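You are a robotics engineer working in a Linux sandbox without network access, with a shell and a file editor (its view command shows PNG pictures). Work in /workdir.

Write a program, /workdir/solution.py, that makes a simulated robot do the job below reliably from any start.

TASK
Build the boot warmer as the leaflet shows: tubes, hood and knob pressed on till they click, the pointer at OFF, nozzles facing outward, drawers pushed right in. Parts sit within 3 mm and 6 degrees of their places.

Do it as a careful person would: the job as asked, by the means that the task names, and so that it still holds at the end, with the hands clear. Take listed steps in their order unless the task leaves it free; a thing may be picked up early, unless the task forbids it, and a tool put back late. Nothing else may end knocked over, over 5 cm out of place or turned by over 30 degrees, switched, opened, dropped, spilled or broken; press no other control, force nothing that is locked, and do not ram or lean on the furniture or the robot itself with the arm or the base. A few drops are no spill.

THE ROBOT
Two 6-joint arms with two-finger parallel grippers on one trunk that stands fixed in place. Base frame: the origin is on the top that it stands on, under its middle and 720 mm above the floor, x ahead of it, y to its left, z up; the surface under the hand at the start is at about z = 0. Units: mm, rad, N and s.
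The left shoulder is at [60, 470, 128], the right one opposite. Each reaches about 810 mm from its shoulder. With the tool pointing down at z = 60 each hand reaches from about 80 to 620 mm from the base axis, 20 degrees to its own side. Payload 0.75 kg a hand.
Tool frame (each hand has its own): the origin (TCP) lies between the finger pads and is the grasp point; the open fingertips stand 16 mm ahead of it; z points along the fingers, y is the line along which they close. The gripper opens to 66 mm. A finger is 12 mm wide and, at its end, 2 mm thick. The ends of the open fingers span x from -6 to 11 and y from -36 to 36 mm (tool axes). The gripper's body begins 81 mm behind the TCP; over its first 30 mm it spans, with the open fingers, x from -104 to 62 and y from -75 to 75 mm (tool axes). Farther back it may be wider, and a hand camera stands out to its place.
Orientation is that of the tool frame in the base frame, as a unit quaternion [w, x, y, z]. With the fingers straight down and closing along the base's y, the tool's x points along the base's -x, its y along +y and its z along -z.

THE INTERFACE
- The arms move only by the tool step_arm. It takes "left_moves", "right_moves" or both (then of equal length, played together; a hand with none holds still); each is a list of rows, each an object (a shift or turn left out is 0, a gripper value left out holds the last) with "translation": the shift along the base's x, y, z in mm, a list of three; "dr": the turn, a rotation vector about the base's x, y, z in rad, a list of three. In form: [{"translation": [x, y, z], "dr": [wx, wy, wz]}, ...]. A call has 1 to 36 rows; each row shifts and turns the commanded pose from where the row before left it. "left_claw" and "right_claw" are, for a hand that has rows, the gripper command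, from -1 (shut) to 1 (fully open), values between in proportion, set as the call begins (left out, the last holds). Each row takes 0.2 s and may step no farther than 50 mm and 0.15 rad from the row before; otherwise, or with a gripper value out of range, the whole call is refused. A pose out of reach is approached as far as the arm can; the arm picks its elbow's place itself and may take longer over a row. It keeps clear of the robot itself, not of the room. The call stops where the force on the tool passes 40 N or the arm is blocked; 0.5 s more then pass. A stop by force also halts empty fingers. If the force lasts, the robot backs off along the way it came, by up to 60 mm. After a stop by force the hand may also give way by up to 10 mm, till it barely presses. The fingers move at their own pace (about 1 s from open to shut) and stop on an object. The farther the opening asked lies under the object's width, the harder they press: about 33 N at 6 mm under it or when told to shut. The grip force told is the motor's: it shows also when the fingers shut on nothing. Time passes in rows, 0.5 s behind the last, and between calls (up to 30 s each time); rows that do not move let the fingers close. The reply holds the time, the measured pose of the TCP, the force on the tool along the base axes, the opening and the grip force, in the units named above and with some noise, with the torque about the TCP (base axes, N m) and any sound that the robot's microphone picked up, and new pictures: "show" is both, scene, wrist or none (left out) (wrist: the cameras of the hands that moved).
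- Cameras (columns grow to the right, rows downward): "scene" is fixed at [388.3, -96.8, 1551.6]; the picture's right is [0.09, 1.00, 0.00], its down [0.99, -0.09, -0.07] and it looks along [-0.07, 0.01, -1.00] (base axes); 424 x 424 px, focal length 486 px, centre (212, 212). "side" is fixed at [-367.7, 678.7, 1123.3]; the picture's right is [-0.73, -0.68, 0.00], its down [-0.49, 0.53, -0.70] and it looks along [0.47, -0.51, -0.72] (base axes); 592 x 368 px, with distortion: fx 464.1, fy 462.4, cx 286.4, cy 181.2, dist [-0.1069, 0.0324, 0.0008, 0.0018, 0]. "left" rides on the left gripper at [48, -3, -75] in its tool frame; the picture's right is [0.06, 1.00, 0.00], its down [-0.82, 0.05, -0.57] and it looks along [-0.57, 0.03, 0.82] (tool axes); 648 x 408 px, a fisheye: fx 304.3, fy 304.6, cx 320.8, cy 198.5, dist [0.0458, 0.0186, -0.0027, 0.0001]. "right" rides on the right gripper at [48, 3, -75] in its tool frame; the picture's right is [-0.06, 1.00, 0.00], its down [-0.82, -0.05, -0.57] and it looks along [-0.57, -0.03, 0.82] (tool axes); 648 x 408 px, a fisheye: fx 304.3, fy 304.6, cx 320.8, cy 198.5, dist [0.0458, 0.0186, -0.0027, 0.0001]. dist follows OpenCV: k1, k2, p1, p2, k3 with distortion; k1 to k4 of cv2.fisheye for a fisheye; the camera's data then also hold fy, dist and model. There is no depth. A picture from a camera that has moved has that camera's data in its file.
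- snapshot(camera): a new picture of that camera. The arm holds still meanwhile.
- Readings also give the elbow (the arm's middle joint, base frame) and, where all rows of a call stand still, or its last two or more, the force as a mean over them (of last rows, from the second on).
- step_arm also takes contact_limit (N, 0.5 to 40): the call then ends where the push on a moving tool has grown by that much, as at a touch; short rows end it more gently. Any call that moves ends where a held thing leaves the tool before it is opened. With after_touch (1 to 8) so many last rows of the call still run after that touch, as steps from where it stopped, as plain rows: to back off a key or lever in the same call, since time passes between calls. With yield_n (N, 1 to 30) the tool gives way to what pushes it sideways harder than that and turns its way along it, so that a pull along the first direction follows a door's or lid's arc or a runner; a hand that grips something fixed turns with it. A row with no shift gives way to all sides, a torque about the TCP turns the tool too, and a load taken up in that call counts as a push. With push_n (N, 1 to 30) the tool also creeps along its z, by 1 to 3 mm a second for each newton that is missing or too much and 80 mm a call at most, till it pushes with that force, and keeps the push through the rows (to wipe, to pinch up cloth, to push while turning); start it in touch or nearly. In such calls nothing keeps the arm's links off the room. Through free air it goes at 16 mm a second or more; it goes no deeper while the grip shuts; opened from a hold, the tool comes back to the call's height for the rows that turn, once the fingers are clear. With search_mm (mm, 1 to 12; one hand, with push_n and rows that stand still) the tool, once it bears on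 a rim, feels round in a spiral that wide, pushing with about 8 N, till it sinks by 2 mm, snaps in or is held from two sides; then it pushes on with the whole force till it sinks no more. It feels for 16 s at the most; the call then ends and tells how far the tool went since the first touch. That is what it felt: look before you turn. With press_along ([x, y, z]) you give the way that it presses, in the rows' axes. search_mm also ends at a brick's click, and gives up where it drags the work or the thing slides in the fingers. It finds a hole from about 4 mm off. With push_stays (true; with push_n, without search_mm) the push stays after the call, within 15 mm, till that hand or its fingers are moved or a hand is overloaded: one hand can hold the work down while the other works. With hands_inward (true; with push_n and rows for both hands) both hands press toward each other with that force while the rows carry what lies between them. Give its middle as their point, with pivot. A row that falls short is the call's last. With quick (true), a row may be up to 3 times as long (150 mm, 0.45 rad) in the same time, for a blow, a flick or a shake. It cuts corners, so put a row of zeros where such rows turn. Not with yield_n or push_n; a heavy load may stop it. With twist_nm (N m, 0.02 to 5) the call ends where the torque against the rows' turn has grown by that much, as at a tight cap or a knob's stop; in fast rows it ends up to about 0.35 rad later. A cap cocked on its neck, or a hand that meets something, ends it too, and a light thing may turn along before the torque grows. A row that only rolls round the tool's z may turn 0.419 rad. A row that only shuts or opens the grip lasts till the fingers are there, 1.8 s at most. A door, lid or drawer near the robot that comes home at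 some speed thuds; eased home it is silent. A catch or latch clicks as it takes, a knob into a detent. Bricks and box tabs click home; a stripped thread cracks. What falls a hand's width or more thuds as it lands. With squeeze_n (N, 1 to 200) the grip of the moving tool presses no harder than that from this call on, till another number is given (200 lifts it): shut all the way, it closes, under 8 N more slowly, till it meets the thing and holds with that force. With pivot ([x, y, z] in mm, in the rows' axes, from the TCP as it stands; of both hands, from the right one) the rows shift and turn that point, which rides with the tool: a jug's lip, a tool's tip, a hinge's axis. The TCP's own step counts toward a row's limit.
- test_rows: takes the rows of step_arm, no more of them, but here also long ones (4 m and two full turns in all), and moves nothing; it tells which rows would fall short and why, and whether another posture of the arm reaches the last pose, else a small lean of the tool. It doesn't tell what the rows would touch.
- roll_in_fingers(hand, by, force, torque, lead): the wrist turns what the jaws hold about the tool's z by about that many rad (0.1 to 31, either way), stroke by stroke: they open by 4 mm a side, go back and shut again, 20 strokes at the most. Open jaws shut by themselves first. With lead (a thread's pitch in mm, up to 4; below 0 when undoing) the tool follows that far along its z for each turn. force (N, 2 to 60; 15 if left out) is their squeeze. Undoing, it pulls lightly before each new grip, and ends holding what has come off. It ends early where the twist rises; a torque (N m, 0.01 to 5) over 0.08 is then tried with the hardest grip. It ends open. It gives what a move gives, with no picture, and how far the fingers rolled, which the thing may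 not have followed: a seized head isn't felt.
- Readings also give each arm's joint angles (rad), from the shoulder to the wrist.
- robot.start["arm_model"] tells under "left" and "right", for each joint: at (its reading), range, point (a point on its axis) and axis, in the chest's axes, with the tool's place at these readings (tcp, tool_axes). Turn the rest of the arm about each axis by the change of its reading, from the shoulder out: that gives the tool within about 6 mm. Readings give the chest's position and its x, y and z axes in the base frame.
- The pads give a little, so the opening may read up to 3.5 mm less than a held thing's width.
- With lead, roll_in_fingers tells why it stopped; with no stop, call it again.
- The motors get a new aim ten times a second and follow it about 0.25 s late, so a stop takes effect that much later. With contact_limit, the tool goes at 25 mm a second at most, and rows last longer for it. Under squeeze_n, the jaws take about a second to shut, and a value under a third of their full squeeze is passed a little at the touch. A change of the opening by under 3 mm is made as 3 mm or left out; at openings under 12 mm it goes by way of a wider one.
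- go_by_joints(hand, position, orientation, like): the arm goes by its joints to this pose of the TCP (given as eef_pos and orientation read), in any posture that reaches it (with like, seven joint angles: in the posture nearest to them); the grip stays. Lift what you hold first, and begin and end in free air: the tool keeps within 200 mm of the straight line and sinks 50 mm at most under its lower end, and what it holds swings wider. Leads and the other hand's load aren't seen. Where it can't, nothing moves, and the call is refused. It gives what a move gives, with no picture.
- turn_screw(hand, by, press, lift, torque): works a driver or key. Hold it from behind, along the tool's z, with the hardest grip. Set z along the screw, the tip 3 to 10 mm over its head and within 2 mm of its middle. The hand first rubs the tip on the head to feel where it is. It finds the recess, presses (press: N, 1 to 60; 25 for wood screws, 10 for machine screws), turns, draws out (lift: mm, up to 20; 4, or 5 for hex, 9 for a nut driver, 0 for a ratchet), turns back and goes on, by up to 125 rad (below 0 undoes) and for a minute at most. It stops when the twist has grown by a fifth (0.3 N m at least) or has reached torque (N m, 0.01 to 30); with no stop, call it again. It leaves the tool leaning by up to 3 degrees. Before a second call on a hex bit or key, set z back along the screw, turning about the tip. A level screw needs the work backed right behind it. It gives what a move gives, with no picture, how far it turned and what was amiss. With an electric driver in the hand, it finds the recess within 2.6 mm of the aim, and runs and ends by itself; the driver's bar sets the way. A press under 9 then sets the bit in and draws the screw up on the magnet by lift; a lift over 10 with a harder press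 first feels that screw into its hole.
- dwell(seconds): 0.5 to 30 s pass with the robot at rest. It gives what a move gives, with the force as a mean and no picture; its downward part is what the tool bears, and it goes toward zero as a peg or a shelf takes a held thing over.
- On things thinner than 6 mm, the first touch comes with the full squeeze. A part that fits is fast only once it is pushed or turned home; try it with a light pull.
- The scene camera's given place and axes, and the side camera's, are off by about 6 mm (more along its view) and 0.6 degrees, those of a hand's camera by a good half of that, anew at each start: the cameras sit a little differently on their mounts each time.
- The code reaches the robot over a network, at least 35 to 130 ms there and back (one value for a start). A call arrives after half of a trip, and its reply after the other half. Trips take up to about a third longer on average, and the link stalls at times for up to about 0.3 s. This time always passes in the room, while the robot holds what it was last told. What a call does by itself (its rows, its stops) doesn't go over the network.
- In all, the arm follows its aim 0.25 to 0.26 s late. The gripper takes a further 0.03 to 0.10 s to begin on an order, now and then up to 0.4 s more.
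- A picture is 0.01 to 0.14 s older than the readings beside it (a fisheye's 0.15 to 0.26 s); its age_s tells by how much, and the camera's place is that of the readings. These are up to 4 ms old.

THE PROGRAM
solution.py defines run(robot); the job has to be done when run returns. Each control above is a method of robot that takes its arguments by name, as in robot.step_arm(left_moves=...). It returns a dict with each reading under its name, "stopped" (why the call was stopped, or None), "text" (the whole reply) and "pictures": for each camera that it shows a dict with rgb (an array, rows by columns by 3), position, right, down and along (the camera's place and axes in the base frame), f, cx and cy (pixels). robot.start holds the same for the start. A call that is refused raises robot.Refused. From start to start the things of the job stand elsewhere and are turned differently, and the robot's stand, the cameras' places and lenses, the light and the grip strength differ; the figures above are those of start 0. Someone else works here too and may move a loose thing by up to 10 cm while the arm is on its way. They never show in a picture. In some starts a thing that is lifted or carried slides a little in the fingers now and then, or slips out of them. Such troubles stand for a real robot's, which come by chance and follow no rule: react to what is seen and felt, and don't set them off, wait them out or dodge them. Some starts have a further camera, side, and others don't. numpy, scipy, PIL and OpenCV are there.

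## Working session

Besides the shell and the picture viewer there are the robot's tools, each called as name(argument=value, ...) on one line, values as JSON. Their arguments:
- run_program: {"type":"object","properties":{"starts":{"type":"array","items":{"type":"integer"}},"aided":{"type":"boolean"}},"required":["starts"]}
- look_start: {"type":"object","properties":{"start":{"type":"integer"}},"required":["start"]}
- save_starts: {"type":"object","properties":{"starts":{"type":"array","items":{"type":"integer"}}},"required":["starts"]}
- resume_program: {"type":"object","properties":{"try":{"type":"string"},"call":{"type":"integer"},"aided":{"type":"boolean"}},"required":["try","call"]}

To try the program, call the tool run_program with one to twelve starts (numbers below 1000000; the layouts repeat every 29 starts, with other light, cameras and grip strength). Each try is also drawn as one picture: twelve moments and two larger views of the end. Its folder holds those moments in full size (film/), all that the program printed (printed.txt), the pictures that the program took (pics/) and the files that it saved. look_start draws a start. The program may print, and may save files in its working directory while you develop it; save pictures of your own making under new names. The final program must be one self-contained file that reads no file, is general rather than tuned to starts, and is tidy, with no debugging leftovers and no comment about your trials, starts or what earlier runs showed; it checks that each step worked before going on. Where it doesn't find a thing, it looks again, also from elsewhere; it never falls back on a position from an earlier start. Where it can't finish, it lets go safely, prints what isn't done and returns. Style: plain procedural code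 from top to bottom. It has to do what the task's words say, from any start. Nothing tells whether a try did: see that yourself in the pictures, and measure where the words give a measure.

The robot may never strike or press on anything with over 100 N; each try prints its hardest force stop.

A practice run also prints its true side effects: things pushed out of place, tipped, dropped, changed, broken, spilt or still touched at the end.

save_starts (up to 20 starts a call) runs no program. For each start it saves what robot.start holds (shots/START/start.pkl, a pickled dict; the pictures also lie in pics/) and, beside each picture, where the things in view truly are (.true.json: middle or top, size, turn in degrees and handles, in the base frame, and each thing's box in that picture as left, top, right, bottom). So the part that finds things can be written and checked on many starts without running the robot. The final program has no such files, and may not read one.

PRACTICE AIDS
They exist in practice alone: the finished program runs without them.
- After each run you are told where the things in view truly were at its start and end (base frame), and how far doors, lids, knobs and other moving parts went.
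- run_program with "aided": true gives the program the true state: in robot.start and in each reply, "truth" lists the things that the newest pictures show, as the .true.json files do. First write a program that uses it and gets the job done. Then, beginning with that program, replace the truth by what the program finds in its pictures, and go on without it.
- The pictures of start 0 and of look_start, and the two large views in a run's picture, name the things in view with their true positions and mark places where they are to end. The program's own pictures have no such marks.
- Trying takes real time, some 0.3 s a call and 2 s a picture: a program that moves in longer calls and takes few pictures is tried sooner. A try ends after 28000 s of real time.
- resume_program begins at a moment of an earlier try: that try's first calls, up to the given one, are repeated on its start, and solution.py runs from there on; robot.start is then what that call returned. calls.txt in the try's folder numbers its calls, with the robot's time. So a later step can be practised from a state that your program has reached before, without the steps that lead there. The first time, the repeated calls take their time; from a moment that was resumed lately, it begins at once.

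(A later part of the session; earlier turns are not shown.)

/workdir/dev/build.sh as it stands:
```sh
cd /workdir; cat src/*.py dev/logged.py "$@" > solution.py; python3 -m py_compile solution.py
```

run_program(starts=[82,83,84,85,86,87,88,89,90,91,92,93], aided=false)

```text
start 82: the program ran to its end; ended at 1156 s after 648 calls; force stops 0; side effects: none; picture: runs/026_start82/film.png
truly, at the start (base frame, mm): orange nozzle middle [442.0, 135.0, 27.0], turned -52.0 degrees; orange nozzle middle [445.0, -187.0, 24.0], turned -32.0 degrees; orange nozzle middle [439.0, 270.0, 49.0], turned 0.0 degrees; orange nozzle middle [484.0, -354.0, 21.0], turned 78.0 degrees; white filter cartridge middle [376.0, 281.0, 31.0], turned -74.0 degrees; blue drip drawer middle [187.0, 172.0, 20.0], turned 74.0 degrees; white filter cartridge middle [266.0, -336.0, 31.0], turned -22.0 degrees; blue drip drawer middle [245.0, -239.0, 22.0], turned -90.0 degrees; long air tube middle [338.0, 415.0, 23.0], turned 142.0 degrees; long air tube middle [417.0, -456.0, 23.0], turned -168.0 degrees; short air tube middle [296.0, 416.0, 22.0], turned 136.0 degrees; short air tube middle [291.0, -477.0, 23.0], turned -20.0 degrees; grey filter hood middle [189.0, 374.0, 21.0], turned 174.0 degrees; red timer knob middle [192.0, -393.0, 15.0], turned 31.0 degrees; boot warmer base middle [345.0, -25.0, 49.0], turned -90.0 degrees; beige work board middle [345.0, -25.0, 14.0], turned -90.0 degrees
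truly, at the end (base frame, mm): orange nozzle middle [387.0, -135.0, 241.0], turned -90.0 degrees; orange nozzle middle [302.0, -135.0, 181.0], turned -89.0 degrees; orange nozzle middle [301.0, 87.0, 181.0], turned 92.0 degrees; orange nozzle middle [387.0, 87.0, 241.0], turned 91.0 degrees; white filter cartridge middle [386.0, -24.0, 81.0], turned -90.0 degrees; blue drip drawer middle [345.0, 85.0, 29.0], turned 90.0 degrees; white filter cartridge middle [348.0, -24.0, 81.0], turned 90.0 degrees; blue drip drawer middle [345.0, -133.0, 29.0], turned -90.0 degrees; long air tube middle [387.0, 71.0, 141.0], turned -119.0 degrees; long air tube middle [388.0, -119.0, 141.0], turned -85.0 degrees; short air tube middle [301.0, 71.0, 111.0], turned -155.0 degrees; short air tube middle [302.0, -119.0, 111.0], turned 170.0 degrees; grey filter hood middle [367.0, -24.0, 95.0], turned 90.0 degrees; red timer knob middle [299.0, -24.0, 88.0], turned -91.0 degrees; leaflet middle [619.0, -410.0, 133.0], turned -90.0 degrees; leaflet middle [619.0, 360.0, 133.0], turned -90.0 degrees

start 83: the program ran to its end; ended at 1224 s after 660 calls; force stops 0; side effects: none; picture: runs/026_start83/film.png
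truly, at the start (base frame, mm): orange nozzle middle [448.0, 201.0, 24.0], turned -5.0 degrees; orange nozzle middle [439.0, -190.0, 49.0], turned 0.0 degrees; orange nozzle middle [408.0, 290.0, 27.0], turned 46.0 degrees; orange nozzle middle [492.0, -310.0, 21.0], turned -114.0 degrees; white filter cartridge middle [333.0, 325.0, 31.0], turned -98.0 degrees; blue drip drawer middle [249.0, 221.0, 22.0], turned 150.0 degrees; white filter cartridge middle [385.0, -413.0, 27.0], turned -90.0 degrees; blue drip drawer middle [211.0, -208.0, 22.0], turned -135.0 degrees; long air tube middle [487.0, 278.0, 25.0], turned -159.0 degrees; long air tube middle [424.0, -496.0, 17.0], turned -10.0 degrees; short air tube middle [375.0, 410.0, 59.0], turned -90.0 degrees; short air tube middle [284.0, -402.0, 24.0], turned -18.0 degrees; grey filter hood middle [258.0, 409.0, 25.0], turned 30.0 degrees; red timer knob middle [162.0, -327.0, 9.0], turned 62.0 degrees; boot warmer base middle [345.0, 25.0, 49.0], turned -90.0 degrees; beige work board middle [345.0, 25.0, 14.0], turned -90.0 degrees
truly, at the end (base frame, mm): orange nozzle middle [389.0, -85.0, 241.0], turned -90.0 degrees; orange nozzle middle [301.0, -85.0, 181.0], turned -93.0 degrees; orange nozzle middle [302.0, 137.0, 181.0], turned 90.0 degrees; orange nozzle middle [388.0, 137.0, 241.0], turned 90.0 degrees; white filter cartridge middle [349.0, 26.0, 81.0], turned 90.0 degrees; blue drip drawer middle [346.0, 135.0, 29.0], turned 90.0 degrees; white filter cartridge middle [386.0, 26.0, 81.0], turned -90.0 degrees; blue drip drawer middle [346.0, -83.0, 29.0], turned -90.0 degrees; long air tube middle [388.0, 121.0, 141.0], turned -139.0 degrees; long air tube middle [389.0, -69.0, 141.0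], turned -121.0 degrees; short air tube middle [302.0, 121.0, 111.0], turned 160.0 degrees; short air tube middle [303.0, -69.0, 111.0], turned -176.0 degrees; grey filter hood middle [367.0, 26.0, 95.0], turned -90.0 degrees; red timer knob middle [299.0, 26.0, 88.0], turned -90.0 degrees; leaflet middle [613.0, -345.0, 133.0], turned -91.0 degrees; leaflet middle [619.0, 410.0, 133.0], turned -90.0 degrees

start 84: the program ran to its end; ended at 1105 s after 612 calls; force stops 0; side effects: none; picture: runs/026_start84/film.png
truly, at the start (base frame, mm): orange nozzle middle [484.0, 169.0, 22.0], turned -31.0 degrees; orange nozzle middle [439.0, -240.0, 49.0], turned 0.0 degrees; orange nozzle middle [439.0, 270.0, 49.0], turned 0.0 degrees; orange nozzle middle [439.0, -320.0, 49.0], turned 0.0 degrees; white filter cartridge middle [306.0, 439.0, 10.0], turned 38.0 degrees; blue drip drawer middle [188.0, 211.0, 20.0], turned -104.0 degrees; white filter cartridge middle [162.0, -324.0, 22.0], turned 113.0 degrees; blue drip drawer middle [245.0, -239.0, 22.0], turned -90.0 degrees; long air tube middle [423.0, 393.0, 87.0], turned 28.0 degrees; long air tube middle [398.0, -569.0, 18.0], turned -106.0 degrees; short air tube middle [382.0, 318.0, 27.0], turned -99.0 degrees; short air tube middle [302.0, -457.0, 23.0], turned -178.0 degrees; grey filter hood middle [241.0, 382.0, 25.0], turned -136.0 degrees; red timer knob middle [282.0, -379.0, 18.0], turned -108.0 degrees; boot warmer base middle [345.0, -25.0, 49.0], turned -90.0 degrees; leaflet middle [619.0, 360.0, 133.0], turned -90.0 degrees
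truly, at the end (base frame, mm): orange nozzle middle [388.0, 86.0, 241.0], turned 91.0 degrees; orange nozzle middle [300.0, -136.0, 181.0], turned -92.0 degrees; orange nozzle middle [302.0, 86.0, 181.0], turned 90.0 degrees; orange nozzle middle [387.0, -135.0, 241.0], turned -92.0 degrees; white filter cartridge middle [386.0, -24.0, 81.0], turned -90.0 degrees; blue drip drawer middle [345.0, 85.0, 29.0], turned 90.0 degrees; white filter cartridge middle [348.0, -24.0, 81.0], turned -90.0 degrees; blue drip drawer middle [345.0, -133.0, 29.0], turned -90.0 degrees; long air tube middle [388.0, 71.0, 141.0], turned 95.0 degrees; long air tube middle [388.0, -119.0, 141.0], turned -130.0 degrees; short air tube middle [302.0, -119.0, 111.0], turned 178.0 degrees; short air tube middle [302.0, 71.0, 111.0], turned -166.0 degrees; grey filter hood middle [367.0, -24.0, 95.0], turned 90.0 degrees; red timer knob middle [299.0, -24.0, 88.0], turned -90.0 degrees; leaflet middle [619.0, 360.0, 133.0], turned -90.0 degrees; leaflet middle [619.0, -410.0, 133.0], turned -90.0 degrees

start 85: the program ran to its end; ended at 1430 s after 745 calls; force stops 0; side effects: none; picture: runs/026_start85/film.png
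truly, at the start (base frame, mm): orange nozzle middle [354.0, 194.0, 24.0], turned -152.0 degrees; orange nozzle middle [398.0, -82.0, 26.0], turned 73.0 degrees; orange nozzle middle [452.0, 263.0, 21.0], turned -144.0 degrees; orange nozzle middle [432.0, -222.0, 30.0], turned 116.0 degrees; white filter cartridge middle [235.0, 373.0, 31.0], turned -29.0 degrees; blue drip drawer middle [154.0, 213.0, 22.0], turned 8.0 degrees; white filter cartridge middle [314.0, -221.0, 31.0], turned -73.0 degrees; blue drip drawer middle [142.0, -169.0, 21.0], turned 76.0 degrees; long air tube middle [400.0, 410.0, 89.0], turned -90.0 degrees; long air tube middle [428.0, -388.0, 24.0], turned 150.0 degrees; short air tube middle [321.0, 458.0, 22.0], turned -15.0 degrees; short air tube middle [289.0, -354.0, 27.0], turned 13.0 degrees; grey filter hood middle [232.0, 440.0, 25.0], turned 93.0 degrees; red timer knob middle [169.0, -286.0, 18.0], turned -50.0 degrees; boot warmer base middle [295.0, 25.0, 49.0], turned -90.0 degrees; beige work board middle [295.0, 25.0, 14.0], turned -90.0 degrees
truly, at the end (base frame, mm): orange nozzle middle [253.0, 135.0, 181.0], turned 90.0 degrees; orange nozzle middle [339.0, 135.0, 241.0], turned 91.0 degrees; orange nozzle middle [338.0, -86.0, 241.0], turned -91.0 degrees; orange nozzle middle [253.0, -86.0, 181.0], turned -90.0 degrees; white filter cartridge middle [337.0, 25.0, 81.0], turned -90.0 degrees; blue drip drawer middle [297.0, 134.0, 29.0], turned 90.0 degrees; white filter cartridge middle [299.0, 25.0, 81.0], turned -90.0 degrees; blue drip drawer middle [296.0, -85.0, 29.0], turned -90.0 degrees; long air tube middle [339.0, 119.0, 141.0], turned 20.0 degrees; long air tube middle [339.0, -71.0, 141.0],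 turned 177.0 degrees; short air tube middle [253.0, 120.0, 111.0], turned 140.0 degrees; short air tube middle [253.0, -70.0, 111.0], turned -163.0 degrees; grey filter hood middle [318.0, 24.0, 95.0], turned -90.0 degrees; red timer knob middle [250.0, 25.0, 88.0], turned -89.0 degrees; leaflet middle [569.0, -360.0, 133.0], turned -90.0 degrees; leaflet middle [572.0, 410.0, 133.0], turned -89.0 degrees
nozzle: it has slipped too far in the fingers; trying again

start 86: the program ran to its end; ended at 1695 s after 848 calls; force stops 0; side effects: none; picture: runs/026_start86/film.png
truly, at the start (base frame, mm): orange nozzle middle [439.0, 190.0, 49.0], turned 0.0 degrees; orange nozzle middle [444.0, -200.0, 24.0], turned 106.0 degrees; orange nozzle middle [476.0, 240.0, 22.0], turned 67.0 degrees; orange nozzle middle [500.0, -290.0, 20.0], turned 134.0 degrees; white filter cartridge middle [292.0, 434.0, 10.0], turned -141.0 degrees; blue drip drawer middle [254.0, 187.0, 22.0], turned -41.0 degrees; white filter cartridge middle [158.0, -315.0, 10.0], turned -72.0 degrees; blue drip drawer middle [329.0, -236.0, 22.0], turned -161.0 degrees; long air tube middle [450.0, 360.0, 89.0], turned -90.0 degrees; long air tube middle [450.0, -410.0, 89.0], turned -90.0 degrees; short air tube middle [356.0, 302.0, 27.0], turned 5.0 degrees; short air tube middle [386.0, -529.0, 18.0], turned 88.0 degrees; grey filter hood middle [231.0, 411.0, 22.0], turned -179.0 degrees; red timer knob middle [254.0, -336.0, 18.0], turned 134.0 degrees; boot warmer base middle [345.0, -25.0, 49.0], turned -90.0 degrees; beige work board middle [345.0, -25.0, 14.0], turned -90.0 degrees
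truly, at the end (base frame, mm): orange nozzle middle [389.0, 86.0, 241.0], turned 88.0 degrees; orange nozzle middle [302.0, -135.0, 181.0], turned -88.0 degrees; orange nozzle middle [388.0, -136.0, 241.0], turned -90.0 degrees; orange nozzle middle [302.0, 85.0, 181.0], turned 92.0 degrees; white filter cartridge middle [387.0, -26.0, 81.0], turned 90.0 degrees; blue drip drawer middle [346.0, 84.0, 29.0], turned 90.0 degrees; white filter cartridge middle [349.0, -25.0, 81.0], turned 90.0 degrees; blue drip drawer middle [346.0, -134.0, 29.0], turned -90.0 degrees; long air tube middle [388.0, 70.0, 141.0], turned -29.0 degrees; long air tube middle [388.0, -120.0, 141.0], turned 123.0 degrees; short air tube middle [302.0, -120.0, 111.0], turned 150.0 degrees; short air tube middle [302.0, 70.0, 111.0], turned 71.0 degrees; grey filter hood middle [367.0, -25.0, 95.0], turned 90.0 degrees; red timer knob middle [299.0, -25.0, 88.0], turned -90.0 degrees; leaflet middle [619.0, -410.0, 133.0], turned -90.0 degrees; leaflet middle [619.0, 360.0, 133.0], turned -90.0 degrees
drawer: it is not where it was; trying again
cartridge: stopped in row 8 (right hand): the held thing left the tool; the commanded pose is now the measured one; trying again
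nozzle: stopped in row 4 (left hand): the held thing left the tool; the commanded pose is now the measured one; trying again
nozzle: stopped in row 4 (right hand): the held thing left the tool; the commanded pose is now the measured one; trying again

start 87: the program ran to its end; ended at 1278 s after 691 calls; force stops 0; side effects: none; picture: runs/026_start87/film.png
truly, at the start (base frame, mm): orange nozzle middle [419.0, 223.0, 24.0], turned -59.0 degrees; orange nozzle middle [471.0, -266.0, 24.0], turned -174.0 degrees; orange nozzle middle [439.0, 270.0, 49.0], turned -1.0 degrees; orange nozzle middle [438.0, -321.0, 49.0], turned -2.0 degrees; white filter cartridge middle [471.0, 113.0, 31.0], turned 75.0 degrees; blue drip drawer middle [249.0, 171.0, 22.0], turned 80.0 degrees; white filter cartridge middle [304.0, -471.0, 10.0], turned 7.0 degrees; blue drip drawer middle [328.0, -256.0, 22.0], turned 124.0 degrees; long air tube middle [483.0, 346.0, 25.0], turned 154.0 degrees; long air tube middle [450.0, -410.0, 89.0], turned -90.0 degrees; short air tube middle [308.0, 369.0, 27.0], turned 135.0 degrees; short air tube middle [404.0, -488.0, 18.0], turned -75.0 degrees; grey filter hood middle [204.0, 294.0, 25.0], turned -108.0 degrees; red timer knob middle [358.0, -363.0, 18.0], turned -97.0 degrees; boot warmer base middle [345.0, -25.0, 49.0], turned -90.0 degrees; beige work board middle [345.0, -25.0, 14.0], turned -90.0 degrees
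truly, at the end (base frame, mm): orange nozzle middle [388.0, 86.0, 241.0], turned 90.0 degrees; orange nozzle middle [388.0, -136.0, 241.0], turned -90.0 degrees; orange nozzle middle [302.0, 86.0, 181.0], turned 88.0 degrees; orange nozzle middle [302.0, -136.0, 181.0], turned -89.0 degrees; white filter cartridge middle [386.0, -25.0, 81.0], turned -90.0 degrees; blue drip drawer middle [346.0, 84.0, 29.0], turned 90.0 degrees; white filter cartridge middle [348.0, -25.0, 81.0], turned 90.0 degrees; blue drip drawer middle [345.0, -134.0, 29.0], turned -90.0 degrees; long air tube middle [388.0, 70.0, 141.0], turned 72.0 degrees; long air tube middle [388.0, -120.0, 141.0], turned -76.0 degrees; short air tube middle [302.0, 70.0, 111.0], turned -164.0 degrees; short air tube middle [302.0, -120.0, 111.0], turned 177.0 degrees; grey filter hood middle [367.0, -25.0, 95.0], turned 90.0 degrees; red timer knob middle [299.0, -25.0, 88.0], turned -90.0 degrees; leaflet middle [617.0, -401.0, 133.0], turned -91.0 degrees; leaflet middle [619.0, 360.0, 133.0], turned -90.0 degrees
cartridge: it has slipped too far in the fingers; trying again

start 88: the program ran to its end; ended at 1212 s after 663 calls; force stops 0; side effects: none; picture: runs/026_start88/film.png
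truly, at the start (base frame, mm): orange nozzle middle [439.0, 240.0, 49.0], turned 0.0 degrees; orange nozzle middle [298.0, -226.0, 30.0], turned 129.0 degrees; orange nozzle middle [453.0, 302.0, 24.0], turned 155.0 degrees; orange nozzle middle [439.0, -270.0, 49.0], turned 0.0 degrees; white filter cartridge middle [458.0, 147.0, 31.0], turned 102.0 degrees; blue drip drawer middle [174.0, 268.0, 19.0], turned 177.0 degrees; white filter cartridge middle [364.0, -281.0, 31.0], turned 36.0 degrees; blue drip drawer middle [184.0, -142.0, 20.0], turned -126.0 degrees; long air tube middle [450.0, 410.0, 89.0], turned -90.0 degrees; long air tube middle [419.0, -380.0, 25.0], turned -141.0 degrees; short air tube middle [385.0, 459.0, 22.0], turned 63.0 degrees; short air tube middle [319.0, -354.0, 27.0], turned -53.0 degrees; grey filter hood middle [219.0, 377.0, 25.0], turned 134.0 degrees; red timer knob middle [218.0, -304.0, 18.0], turned -52.0 degrees; boot warmer base middle [345.0, 25.0, 49.0], turned -90.0 degrees; beige work board middle [345.0, 25.0, 14.0], turned -90.0 degrees
truly, at the end (base frame, mm): orange nozzle middle [302.0, 136.0, 181.0], turned 92.0 degrees; orange nozzle middle [388.0, 136.0, 241.0], turned 89.0 degrees; orange nozzle middle [389.0, -86.0, 241.0], turned -91.0 degrees; orange nozzle middle [303.0, -86.0, 181.0], turned -90.0 degrees; blue drip drawer middle [346.0, 134.0, 29.0], turned 90.0 degrees; white filter cartridge middle [386.0, 25.0, 81.0], turned 90.0 degrees; blue drip drawer middle [346.0, -84.0, 29.0], turned -90.0 degrees; long air tube middle [388.0, 120.0, 141.0], turned -104.0 degrees; long air tube middle [388.0, -70.0, 141.0], turned -167.0 degrees; short air tube middle [302.0, 120.0, 111.0], turned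 71.0 degrees; short air tube middle [302.0, -70.0, 111.0], turned -171.0 degrees; grey filter hood middle [367.0, 25.0, 95.0], turned -90.0 degrees; red timer knob middle [299.0, 25.0, 88.0], turned -91.0 degrees; leaflet middle [608.0, -294.0, 133.0], turned -88.0 degrees; leaflet middle [619.0, 410.0, 133.0], turned -90.0 degrees
knob: it is not where it was; trying again

start 89: the program ran to its end; ended at 1244 s after 681 calls; force stops 0; side effects: none; picture: runs/026_start89/film.png
truly, at the start (base frame, mm): orange nozzle middle [509.0, 110.0, 21.0], turned -115.0 degrees; orange nozzle middle [483.0, -245.0, 22.0], turned -62.0 degrees; orange nozzle middle [439.0, 265.0, 49.0], turned -16.0 degrees; orange nozzle middle [439.0, -320.0, 49.0], turned 0.0 degrees; white filter cartridge middle [336.0, 251.0, 31.0], turned 133.0 degrees; blue drip drawer middle [222.0, 213.0, 22.0], turned 140.0 degrees; white filter cartridge middle [272.0, -438.0, 31.0], turned 101.0 degrees; blue drip drawer middle [195.0, -238.0, 21.0], turned -10.0 degrees; long air tube middle [460.0, 280.0, 26.0], turned 39.0 degrees; long air tube middle [340.0, -376.0, 27.0], turned 95.0 degrees; short air tube middle [347.0, 409.0, 23.0], turned 18.0 degrees; short air tube middle [382.0, -496.0, 18.0], turned -57.0 degrees; grey filter hood middle [225.0, 398.0, 21.0], turned 113.0 degrees; red timer knob middle [335.0, -337.0, 18.0], turned 2.0 degrees; boot warmer base middle [345.0, -25.0, 49.0], turned -90.0 degrees; beige work board middle [345.0, -25.0, 14.0], turned -90.0 degrees
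truly, at the end (base frame, mm): orange nozzle middle [388.0, -137.0, 241.0], turned -91.0 degrees; orange nozzle middle [389.0, 85.0, 241.0], turned 90.0 degrees; orange nozzle middle [303.0, 85.0, 181.0], turned 91.0 degrees; orange nozzle middle [303.0, -136.0, 181.0], turned -91.0 degrees; white filter cartridge middle [386.0, -26.0, 81.0], turned -90.0 degrees; blue drip drawer middle [347.0, 83.0, 29.0], turned 90.0 degrees; white filter cartridge middle [349.0, -25.0, 81.0], turned 90.0 degrees; blue drip drawer middle [346.0, -135.0, 29.0], turned -90.0 degrees; long air tube middle [389.0, 69.0, 141.0], turned -17.0 degrees; long air tube middle [388.0, -121.0, 141.0], turned 15.0 degrees; short air tube middle [303.0, 69.0, 111.0], turned 137.0 degrees; short air tube middle [302.0, -121.0, 111.0], turned -156.0 degrees; grey filter hood middle [367.0, -26.0, 95.0], turned -90.0 degrees; red timer knob middle [299.0, -26.0, 88.0], turned -91.0 degrees; leaflet middle [619.0, 360.0, 133.0], turned -90.0 degrees; leaflet middle [619.0, -410.0, 133.0], turned -90.0 degrees

start 90: the program ran to its end; ended at 1177 s after 669 calls; force stops 0; side effects: none; picture: runs/026_start90/film.png
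truly, at the start (base frame, mm): orange nozzle middle [439.0, 190.0, 49.0], turned 0.0 degrees; orange nozzle middle [379.0, -222.0, 27.0], turned 142.0 degrees; orange nozzle middle [439.0, 270.0, 49.0], turned 0.0 degrees; orange nozzle middle [502.0, -302.0, 19.0], turned -137.0 degrees; white filter cartridge middle [368.0, 281.0, 31.0], turned -72.0 degrees; blue drip drawer middle [98.0, 182.0, 13.0], turned -34.0 degrees; white filter cartridge middle [271.0, -468.0, 22.0], turned 27.0 degrees; blue drip drawer middle [260.0, -221.0, 22.0], turned 83.0 degrees; long air tube middle [450.0, 360.0, 89.0], turned -90.0 degrees; long air tube middle [474.0, -452.0, 24.0], turned 171.0 degrees; short air tube middle [305.0, 492.0, 18.0], turned -75.0 degrees; short air tube middle [375.0, -410.0, 59.0], turned -90.0 degrees; grey filter hood middle [237.0, 310.0, 25.0], turned 98.0 degrees; red timer knob middle [166.0, -337.0, 9.0], turned -80.0 degrees; leaflet middle [619.0, 360.0, 133.0], turned -90.0 degrees; boot warmer base middle [345.0, -25.0, 49.0], turned -90.0 degrees
truly, at the end (base frame, mm): orange nozzle middle [388.0, 86.0, 241.0], turned 90.0 degrees; orange nozzle middle [301.0, -136.0, 181.0], turned -91.0 degrees; orange nozzle middle [303.0, 85.0, 181.0], turned 90.0 degrees; orange nozzle middle [388.0, -136.0, 241.0], turned -91.0 degrees; white filter cartridge middle [386.0, -25.0, 81.0], turned -91.0 degrees; blue drip drawer middle [346.0, 84.0, 29.0], turned 90.0 degrees; white filter cartridge middle [349.0, -25.0, 81.0], turned -90.0 degrees; blue drip drawer middle [345.0, -134.0, 29.0], turned -90.0 degrees; long air tube middle [388.0, 70.0, 141.0], turned -112.0 degrees; long air tube middle [388.0, -120.0, 141.0], turned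 172.0 degrees; short air tube middle [302.0, 70.0, 111.0], turned 125.0 degrees; short air tube middle [302.0, -120.0, 111.0], turned -70.0 degrees; grey filter hood middle [367.0, -25.0, 95.0], turned 90.0 degrees; red timer knob middle [299.0, -25.0, 88.0], turned -90.0 degrees; leaflet middle [619.0, -410.0, 133.0], turned -90.0 degrees; leaflet middle [619.0, 360.0, 133.0], turned -90.0 degrees

start 91: the program ran to its end; ended at 1437 s after 724 calls; force stops 0; side effects: none; picture: runs/026_start91/film.png
truly, at the start (base frame, mm): orange nozzle middle [405.0, 219.0, 26.0], turned 44.0 degrees; orange nozzle middle [420.0, -115.0, 30.0], turned -18.0 degrees; orange nozzle middle [438.0, 341.0, 22.0], turned 68.0 degrees; orange nozzle middle [433.0, -242.0, 21.0], turned -22.0 degrees; white filter cartridge middle [118.0, 348.0, 10.0], turned 57.0 degrees; blue drip drawer middle [111.0, 244.0, 18.0], turned 154.0 degrees; white filter cartridge middle [251.0, -447.0, 22.0], turned -157.0 degrees; blue drip drawer middle [186.0, -196.0, 22.0], turned 158.0 degrees; long air tube middle [400.0, 410.0, 89.0], turned -90.0 degrees; long air tube middle [390.0, -501.0, 17.0], turned 178.0 degrees; short air tube middle [333.0, 336.0, 27.0], turned -11.0 degrees; short air tube middle [325.0, -360.0, 59.0], turned -90.0 degrees; grey filter hood middle [238.0, 440.0, 25.0], turned 66.0 degrees; red timer knob middle [284.0, -292.0, 18.0], turned 22.0 degrees; boot warmer base middle [295.0, 25.0, 49.0], turned -90.0 degrees; beige work board middle [295.0, 25.0, 14.0], turned -90.0 degrees
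truly, at the end (base frame, mm): orange nozzle middle [253.0, 134.0, 181.0], turned 91.0 degrees; orange nozzle middle [338.0, 135.0, 241.0], turned 90.0 degrees; orange nozzle middle [253.0, -88.0, 181.0], turned -90.0 degrees; orange nozzle middle [338.0, -87.0, 241.0], turned -90.0 degrees; white filter cartridge middle [337.0, 23.0, 81.0], turned -90.0 degrees; blue drip drawer middle [296.0, 133.0, 29.0], turned 90.0 degrees; white filter cartridge middle [298.0, 23.0, 81.0], turned 90.0 degrees; blue drip drawer middle [296.0, -85.0, 29.0], turned -90.0 degrees; long air tube middle [338.0, 118.0, 141.0], turned -102.0 degrees; long air tube middle [338.0, -72.0, 141.0], turned -23.0 degrees; short air tube middle [252.0, 119.0, 111.0], turned 61.0 degrees; short air tube middle [252.0, -71.0, 111.0], turned -51.0 degrees; grey filter hood middle [317.0, 24.0, 95.0], turned -90.0 degrees; red timer knob middle [249.0, 24.0, 88.0], turned -90.0 degrees; leaflet middle [569.0, 410.0, 133.0], turned -90.0 degrees; leaflet middle [570.0, -352.0, 133.0], turned -90.0 degrees
nozzle: it is not where it was; trying again

start 92: the program ran to its end; ended at 1326 s after 720 calls; force stops 0; side effects: none; picture: runs/026_start92/film.png
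truly, at the start (base frame, mm): orange nozzle middle [439.0, 190.0, 49.0], turned 0.0 degrees; orange nozzle middle [358.0, -216.0, 24.0], turned -87.0 degrees; orange nozzle middle [439.0, 270.0, 49.0], turned 0.0 degrees; orange nozzle middle [439.0, -320.0, 49.0], turned 0.0 degrees; white filter cartridge middle [486.0, 117.0, 31.0], turned -58.0 degrees; blue drip drawer middle [257.0, 203.0, 22.0], turned 0.0 degrees; white filter cartridge middle [134.0, -352.0, 22.0], turned 83.0 degrees; blue drip drawer middle [216.0, -249.0, 22.0], turned -143.0 degrees; long air tube middle [450.0, 360.0, 89.0], turned -90.0 degrees; long air tube middle [501.0, -469.0, 17.0], turned -7.0 degrees; short air tube middle [331.0, 292.0, 27.0], turned 14.0 degrees; short air tube middle [357.0, -502.0, 18.0], turned 33.0 degrees; grey filter hood middle [212.0, 359.0, 25.0], turned 160.0 degrees; red timer knob middle [306.0, -380.0, 18.0], turned -173.0 degrees; boot warmer base middle [345.0, -25.0, 49.0], turned -90.0 degrees; beige work board middle [345.0, -25.0, 14.0], turned -90.0 degrees
truly, at the end (base frame, mm): orange nozzle middle [308.0, 87.0, 181.0], turned 89.0 degrees; orange nozzle middle [389.0, -135.0, 241.0], turned -92.0 degrees; orange nozzle middle [394.0, 86.0, 241.0], turned 91.0 degrees; orange nozzle middle [304.0, -133.0, 181.0], turned -91.0 degrees; white filter cartridge middle [352.0, -25.0, 81.0], turned -91.0 degrees; blue drip drawer middle [352.0, 85.0, 29.0], turned 89.0 degrees; white filter cartridge middle [390.0, -25.0, 81.0], turned -91.0 degrees; blue drip drawer middle [346.0, -133.0, 29.0], turned -91.0 degrees; long air tube middle [394.0, 70.0, 141.0], turned -86.0 degrees; long air tube middle [389.0, -120.0, 141.0],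 turned 58.0 degrees; short air tube middle [308.0, 72.0, 111.0], turned 162.0 degrees; short air tube middle [303.0, -118.0, 111.0], turned 180.0 degrees; grey filter hood middle [370.0, -24.0, 95.0], turned 89.0 degrees; red timer knob middle [303.0, -23.0, 88.0], turned -91.0 degrees; leaflet middle [619.0, -410.0, 133.0], turned -90.0 degrees; leaflet middle [619.0, 360.0, 133.0], turned -90.0 degrees

start 93: the program ran to its end; ended at 1263 s after 658 calls; force stops 0; side effects: none; picture: runs/026_start93/film.png
truly, at the start (base frame, mm): orange nozzle middle [503.0, 185.0, 20.0], turned 151.0 degrees; orange nozzle middle [378.0, -170.0, 24.0], turned 112.0 degrees; orange nozzle middle [499.0, 317.0, 20.0], turned 138.0 degrees; orange nozzle middle [464.0, -291.0, 24.0], turned -65.0 degrees; white filter cartridge middle [409.0, 407.0, 31.0], turned -97.0 degrees; blue drip drawer middle [226.0, 248.0, 22.0], turned -81.0 degrees; white filter cartridge middle [353.0, -309.0, 31.0], turned -4.0 degrees; blue drip drawer middle [224.0, -174.0, 22.0], turned 103.0 degrees; long air tube middle [479.0, 455.0, 24.0], turned 33.0 degrees; long air tube middle [454.0, -402.0, 24.0], turned -100.0 degrees; short air tube middle [308.0, 396.0, 27.0], turned 25.0 degrees; short air tube middle [340.0, -379.0, 26.0], turned -144.0 degrees; grey filter hood middle [228.0, 387.0, 25.0], turned 95.0 degrees; red timer knob middle [132.0, -210.0, 9.0], turned -132.0 degrees; boot warmer base middle [345.0, 25.0, 49.0], turned -90.0 degrees; beige work board middle [345.0, 25.0, 14.0], turned -90.0 degrees
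truly, at the end (base frame, mm): orange nozzle middle [302.0, -86.0, 181.0], turned -91.0 degrees; orange nozzle middle [302.0, 137.0, 181.0], turned 89.0 degrees; orange nozzle middle [388.0, -86.0, 241.0], turned -90.0 degrees; orange nozzle middle [387.0, 136.0, 241.0], turned 92.0 degrees; white filter cartridge middle [348.0, 25.0, 81.0], turned 90.0 degrees; blue drip drawer middle [346.0, 134.0, 29.0], turned 90.0 degrees; white filter cartridge middle [386.0, 25.0, 81.0], turned -90.0 degrees; blue drip drawer middle [345.0, -84.0, 29.0], turned -90.0 degrees; long air tube middle [388.0, 120.0, 141.0], turned 7.0 degrees; long air tube middle [388.0, -70.0, 141.0], turned 175.0 degrees; short air tube middle [302.0, 120.0, 111.0], turned 86.0 degrees; short air tube middle [302.0, -70.0, 111.0], turned -154.0 degrees; grey filter hood middle [367.0, 25.0, 95.0], turned -90.0 degrees; red timer knob middle [299.0, 25.0, 88.0], turned -89.0 degrees; leaflet middle [619.0, -360.0, 133.0], turned -90.0 degrees; leaflet middle [619.0, 410.0, 133.0], turned -90.0 degrees
```

View /workdir/runs/026_start86/film.png

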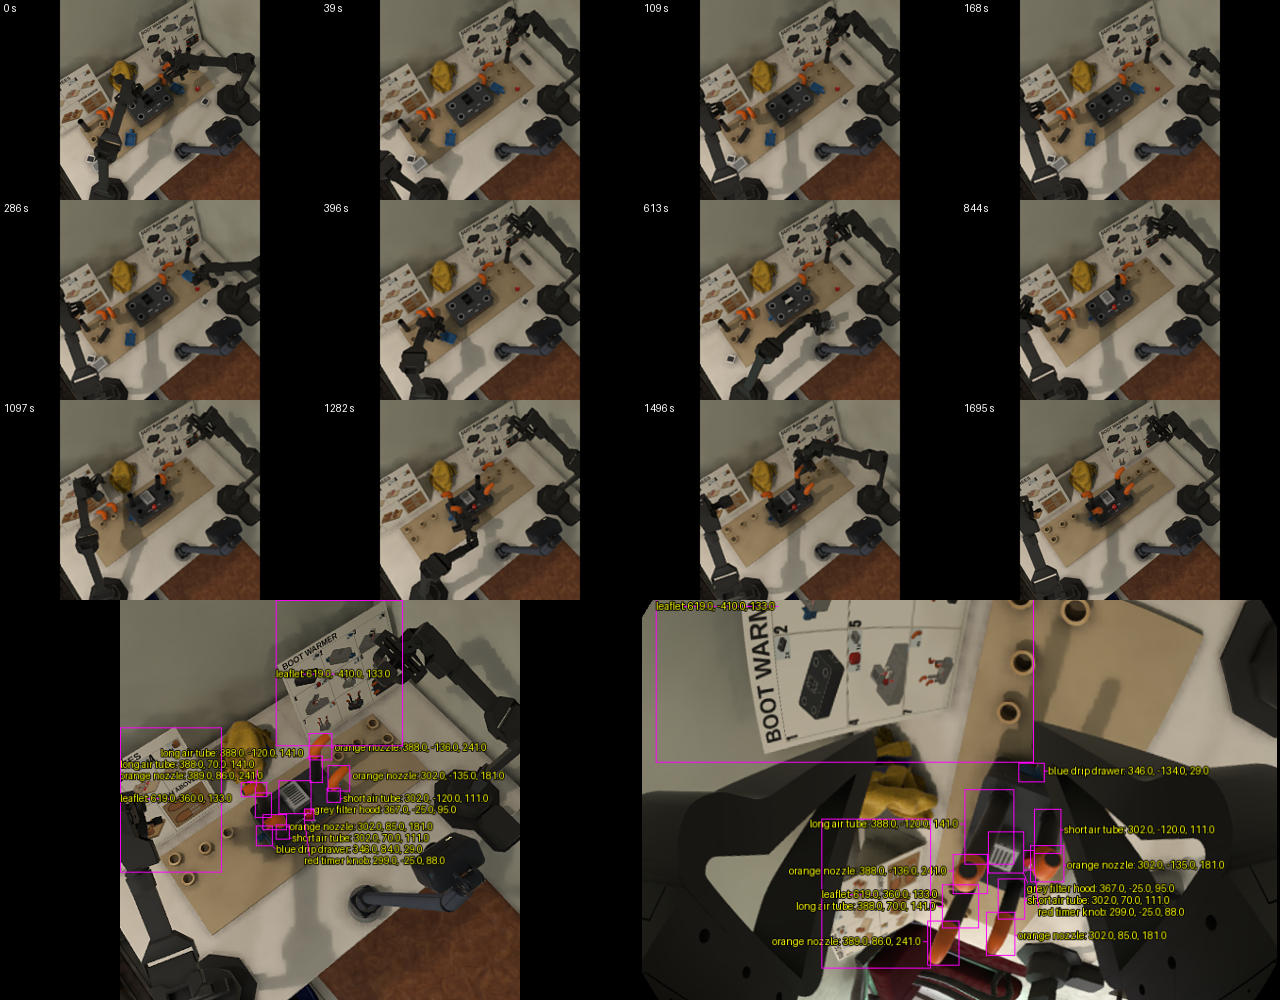

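View /workdir/runs/026_start92/film.png

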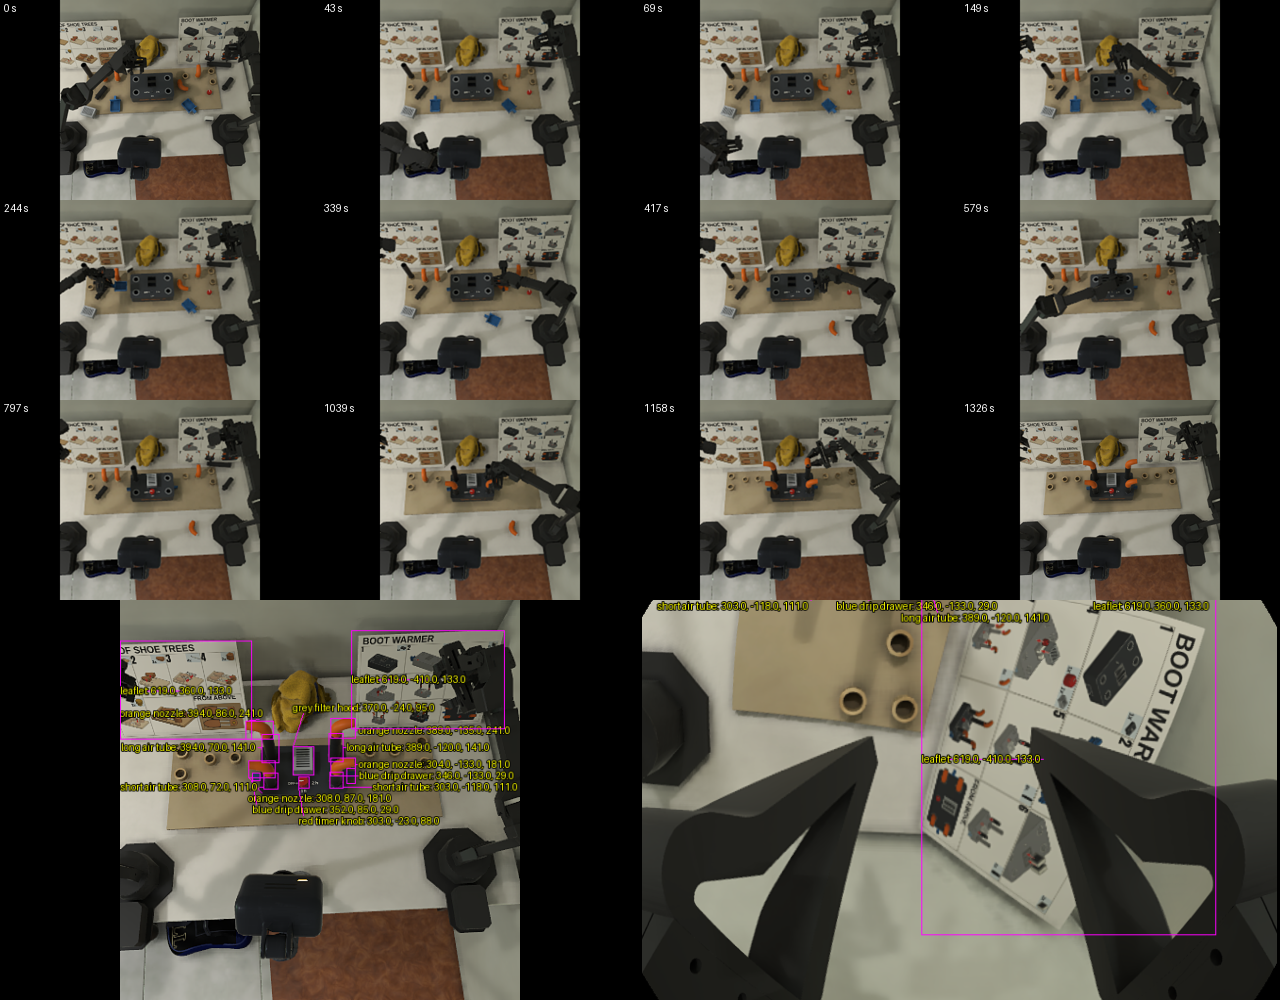

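```bash
cd /workdir; ls runs/026_start86; head -c 1200 runs/026_start86/calls.txt; echo; grep -n "left the tool\|thud\|pop" runs/026_start*/calls.txt | cut -c1-260 | head -30; cp solution.py tmp/final_v1.py; cp -r src src_v5
```

```text
calls.txt
film
film.png
pics
printed.txt
solution.py
1 3.8 s step_arm
2 7.4 s step_arm
3 7.5 s snapshot
4 12.2 s step_arm
5 15.7 s step_arm
6 20.5 s step_arm
7 25.1 s step_arm
8 28.9 s step_arm
9 33.0 s step_arm
10 36.3 s step_arm
11 39.2 s step_arm
12 44.2 s step_arm
13 47.0 s step_arm
14 49.7 s step_arm
15 54.9 s step_arm
16 59.5 s step_arm
17 62.5 s step_arm
18 69.9 s step_arm
19 75.2 s step_arm
20 109.0 s step_arm
21 112.0 s step_arm
22 118.8 s step_arm
23 122.5 s step_arm
24 130.2 s step_arm
25 134.5 s step_arm
26 139.7 s step_arm
27 143.2 s step_arm
28 147.6 s step_arm
29 151.5 s step_arm
30 154.2 s step_arm
31 157.2 s step_arm
32 161.4 s step_arm
33 164.9 s step_arm
34 167.7 s step_arm
35 175.1 s step_arm
36 183.4 s step_arm
37 190.9 s step_arm
38 226.6 s step_arm
39 231.8 s step_arm
40 233.1 s step_arm
41 236.1 s step_arm
42 238.8 s step_arm
43 241.1 s step_arm
44 247.0 s step_arm
45 249.9 s step_arm
46 254.3 s step_arm
47 257.4 s step_arm
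48 270.5 s step_arm
49 273.5 s step_arm
50 274.6 s step_arm
51 275.8 s step_arm
52 277.0 s step_arm
53 277.8 s step_arm
54 278.6 s step_arm
55 279.4 s step_arm
56 281.8 s step_arm
57 282.6 s step_arm
58 283.6 s step_arm
59 284.6 s step_arm
60 286.1 s step_arm
61 296.5 s step_arm
62 299.9 s 
```

```bash
cd /workdir && sh dev/build.sh && cat tmp/seg.sh && du -sh runs && df -h /workdir | tail -1
```

```text
# usage: seg.sh RUN from to : log lines between call numbers
awk -v a=$2 -v b=$3 '/^== #/{n=substr($2,2)+0} n>=a&&n<=b' /workdir/runs/$1*/out.txt | grep -v "${SKIP:-feed\|  spot}" | cut -c1-${W:-165}
6.1G	runs
/dev/vda        252G  7.7G   74G  10% /
```

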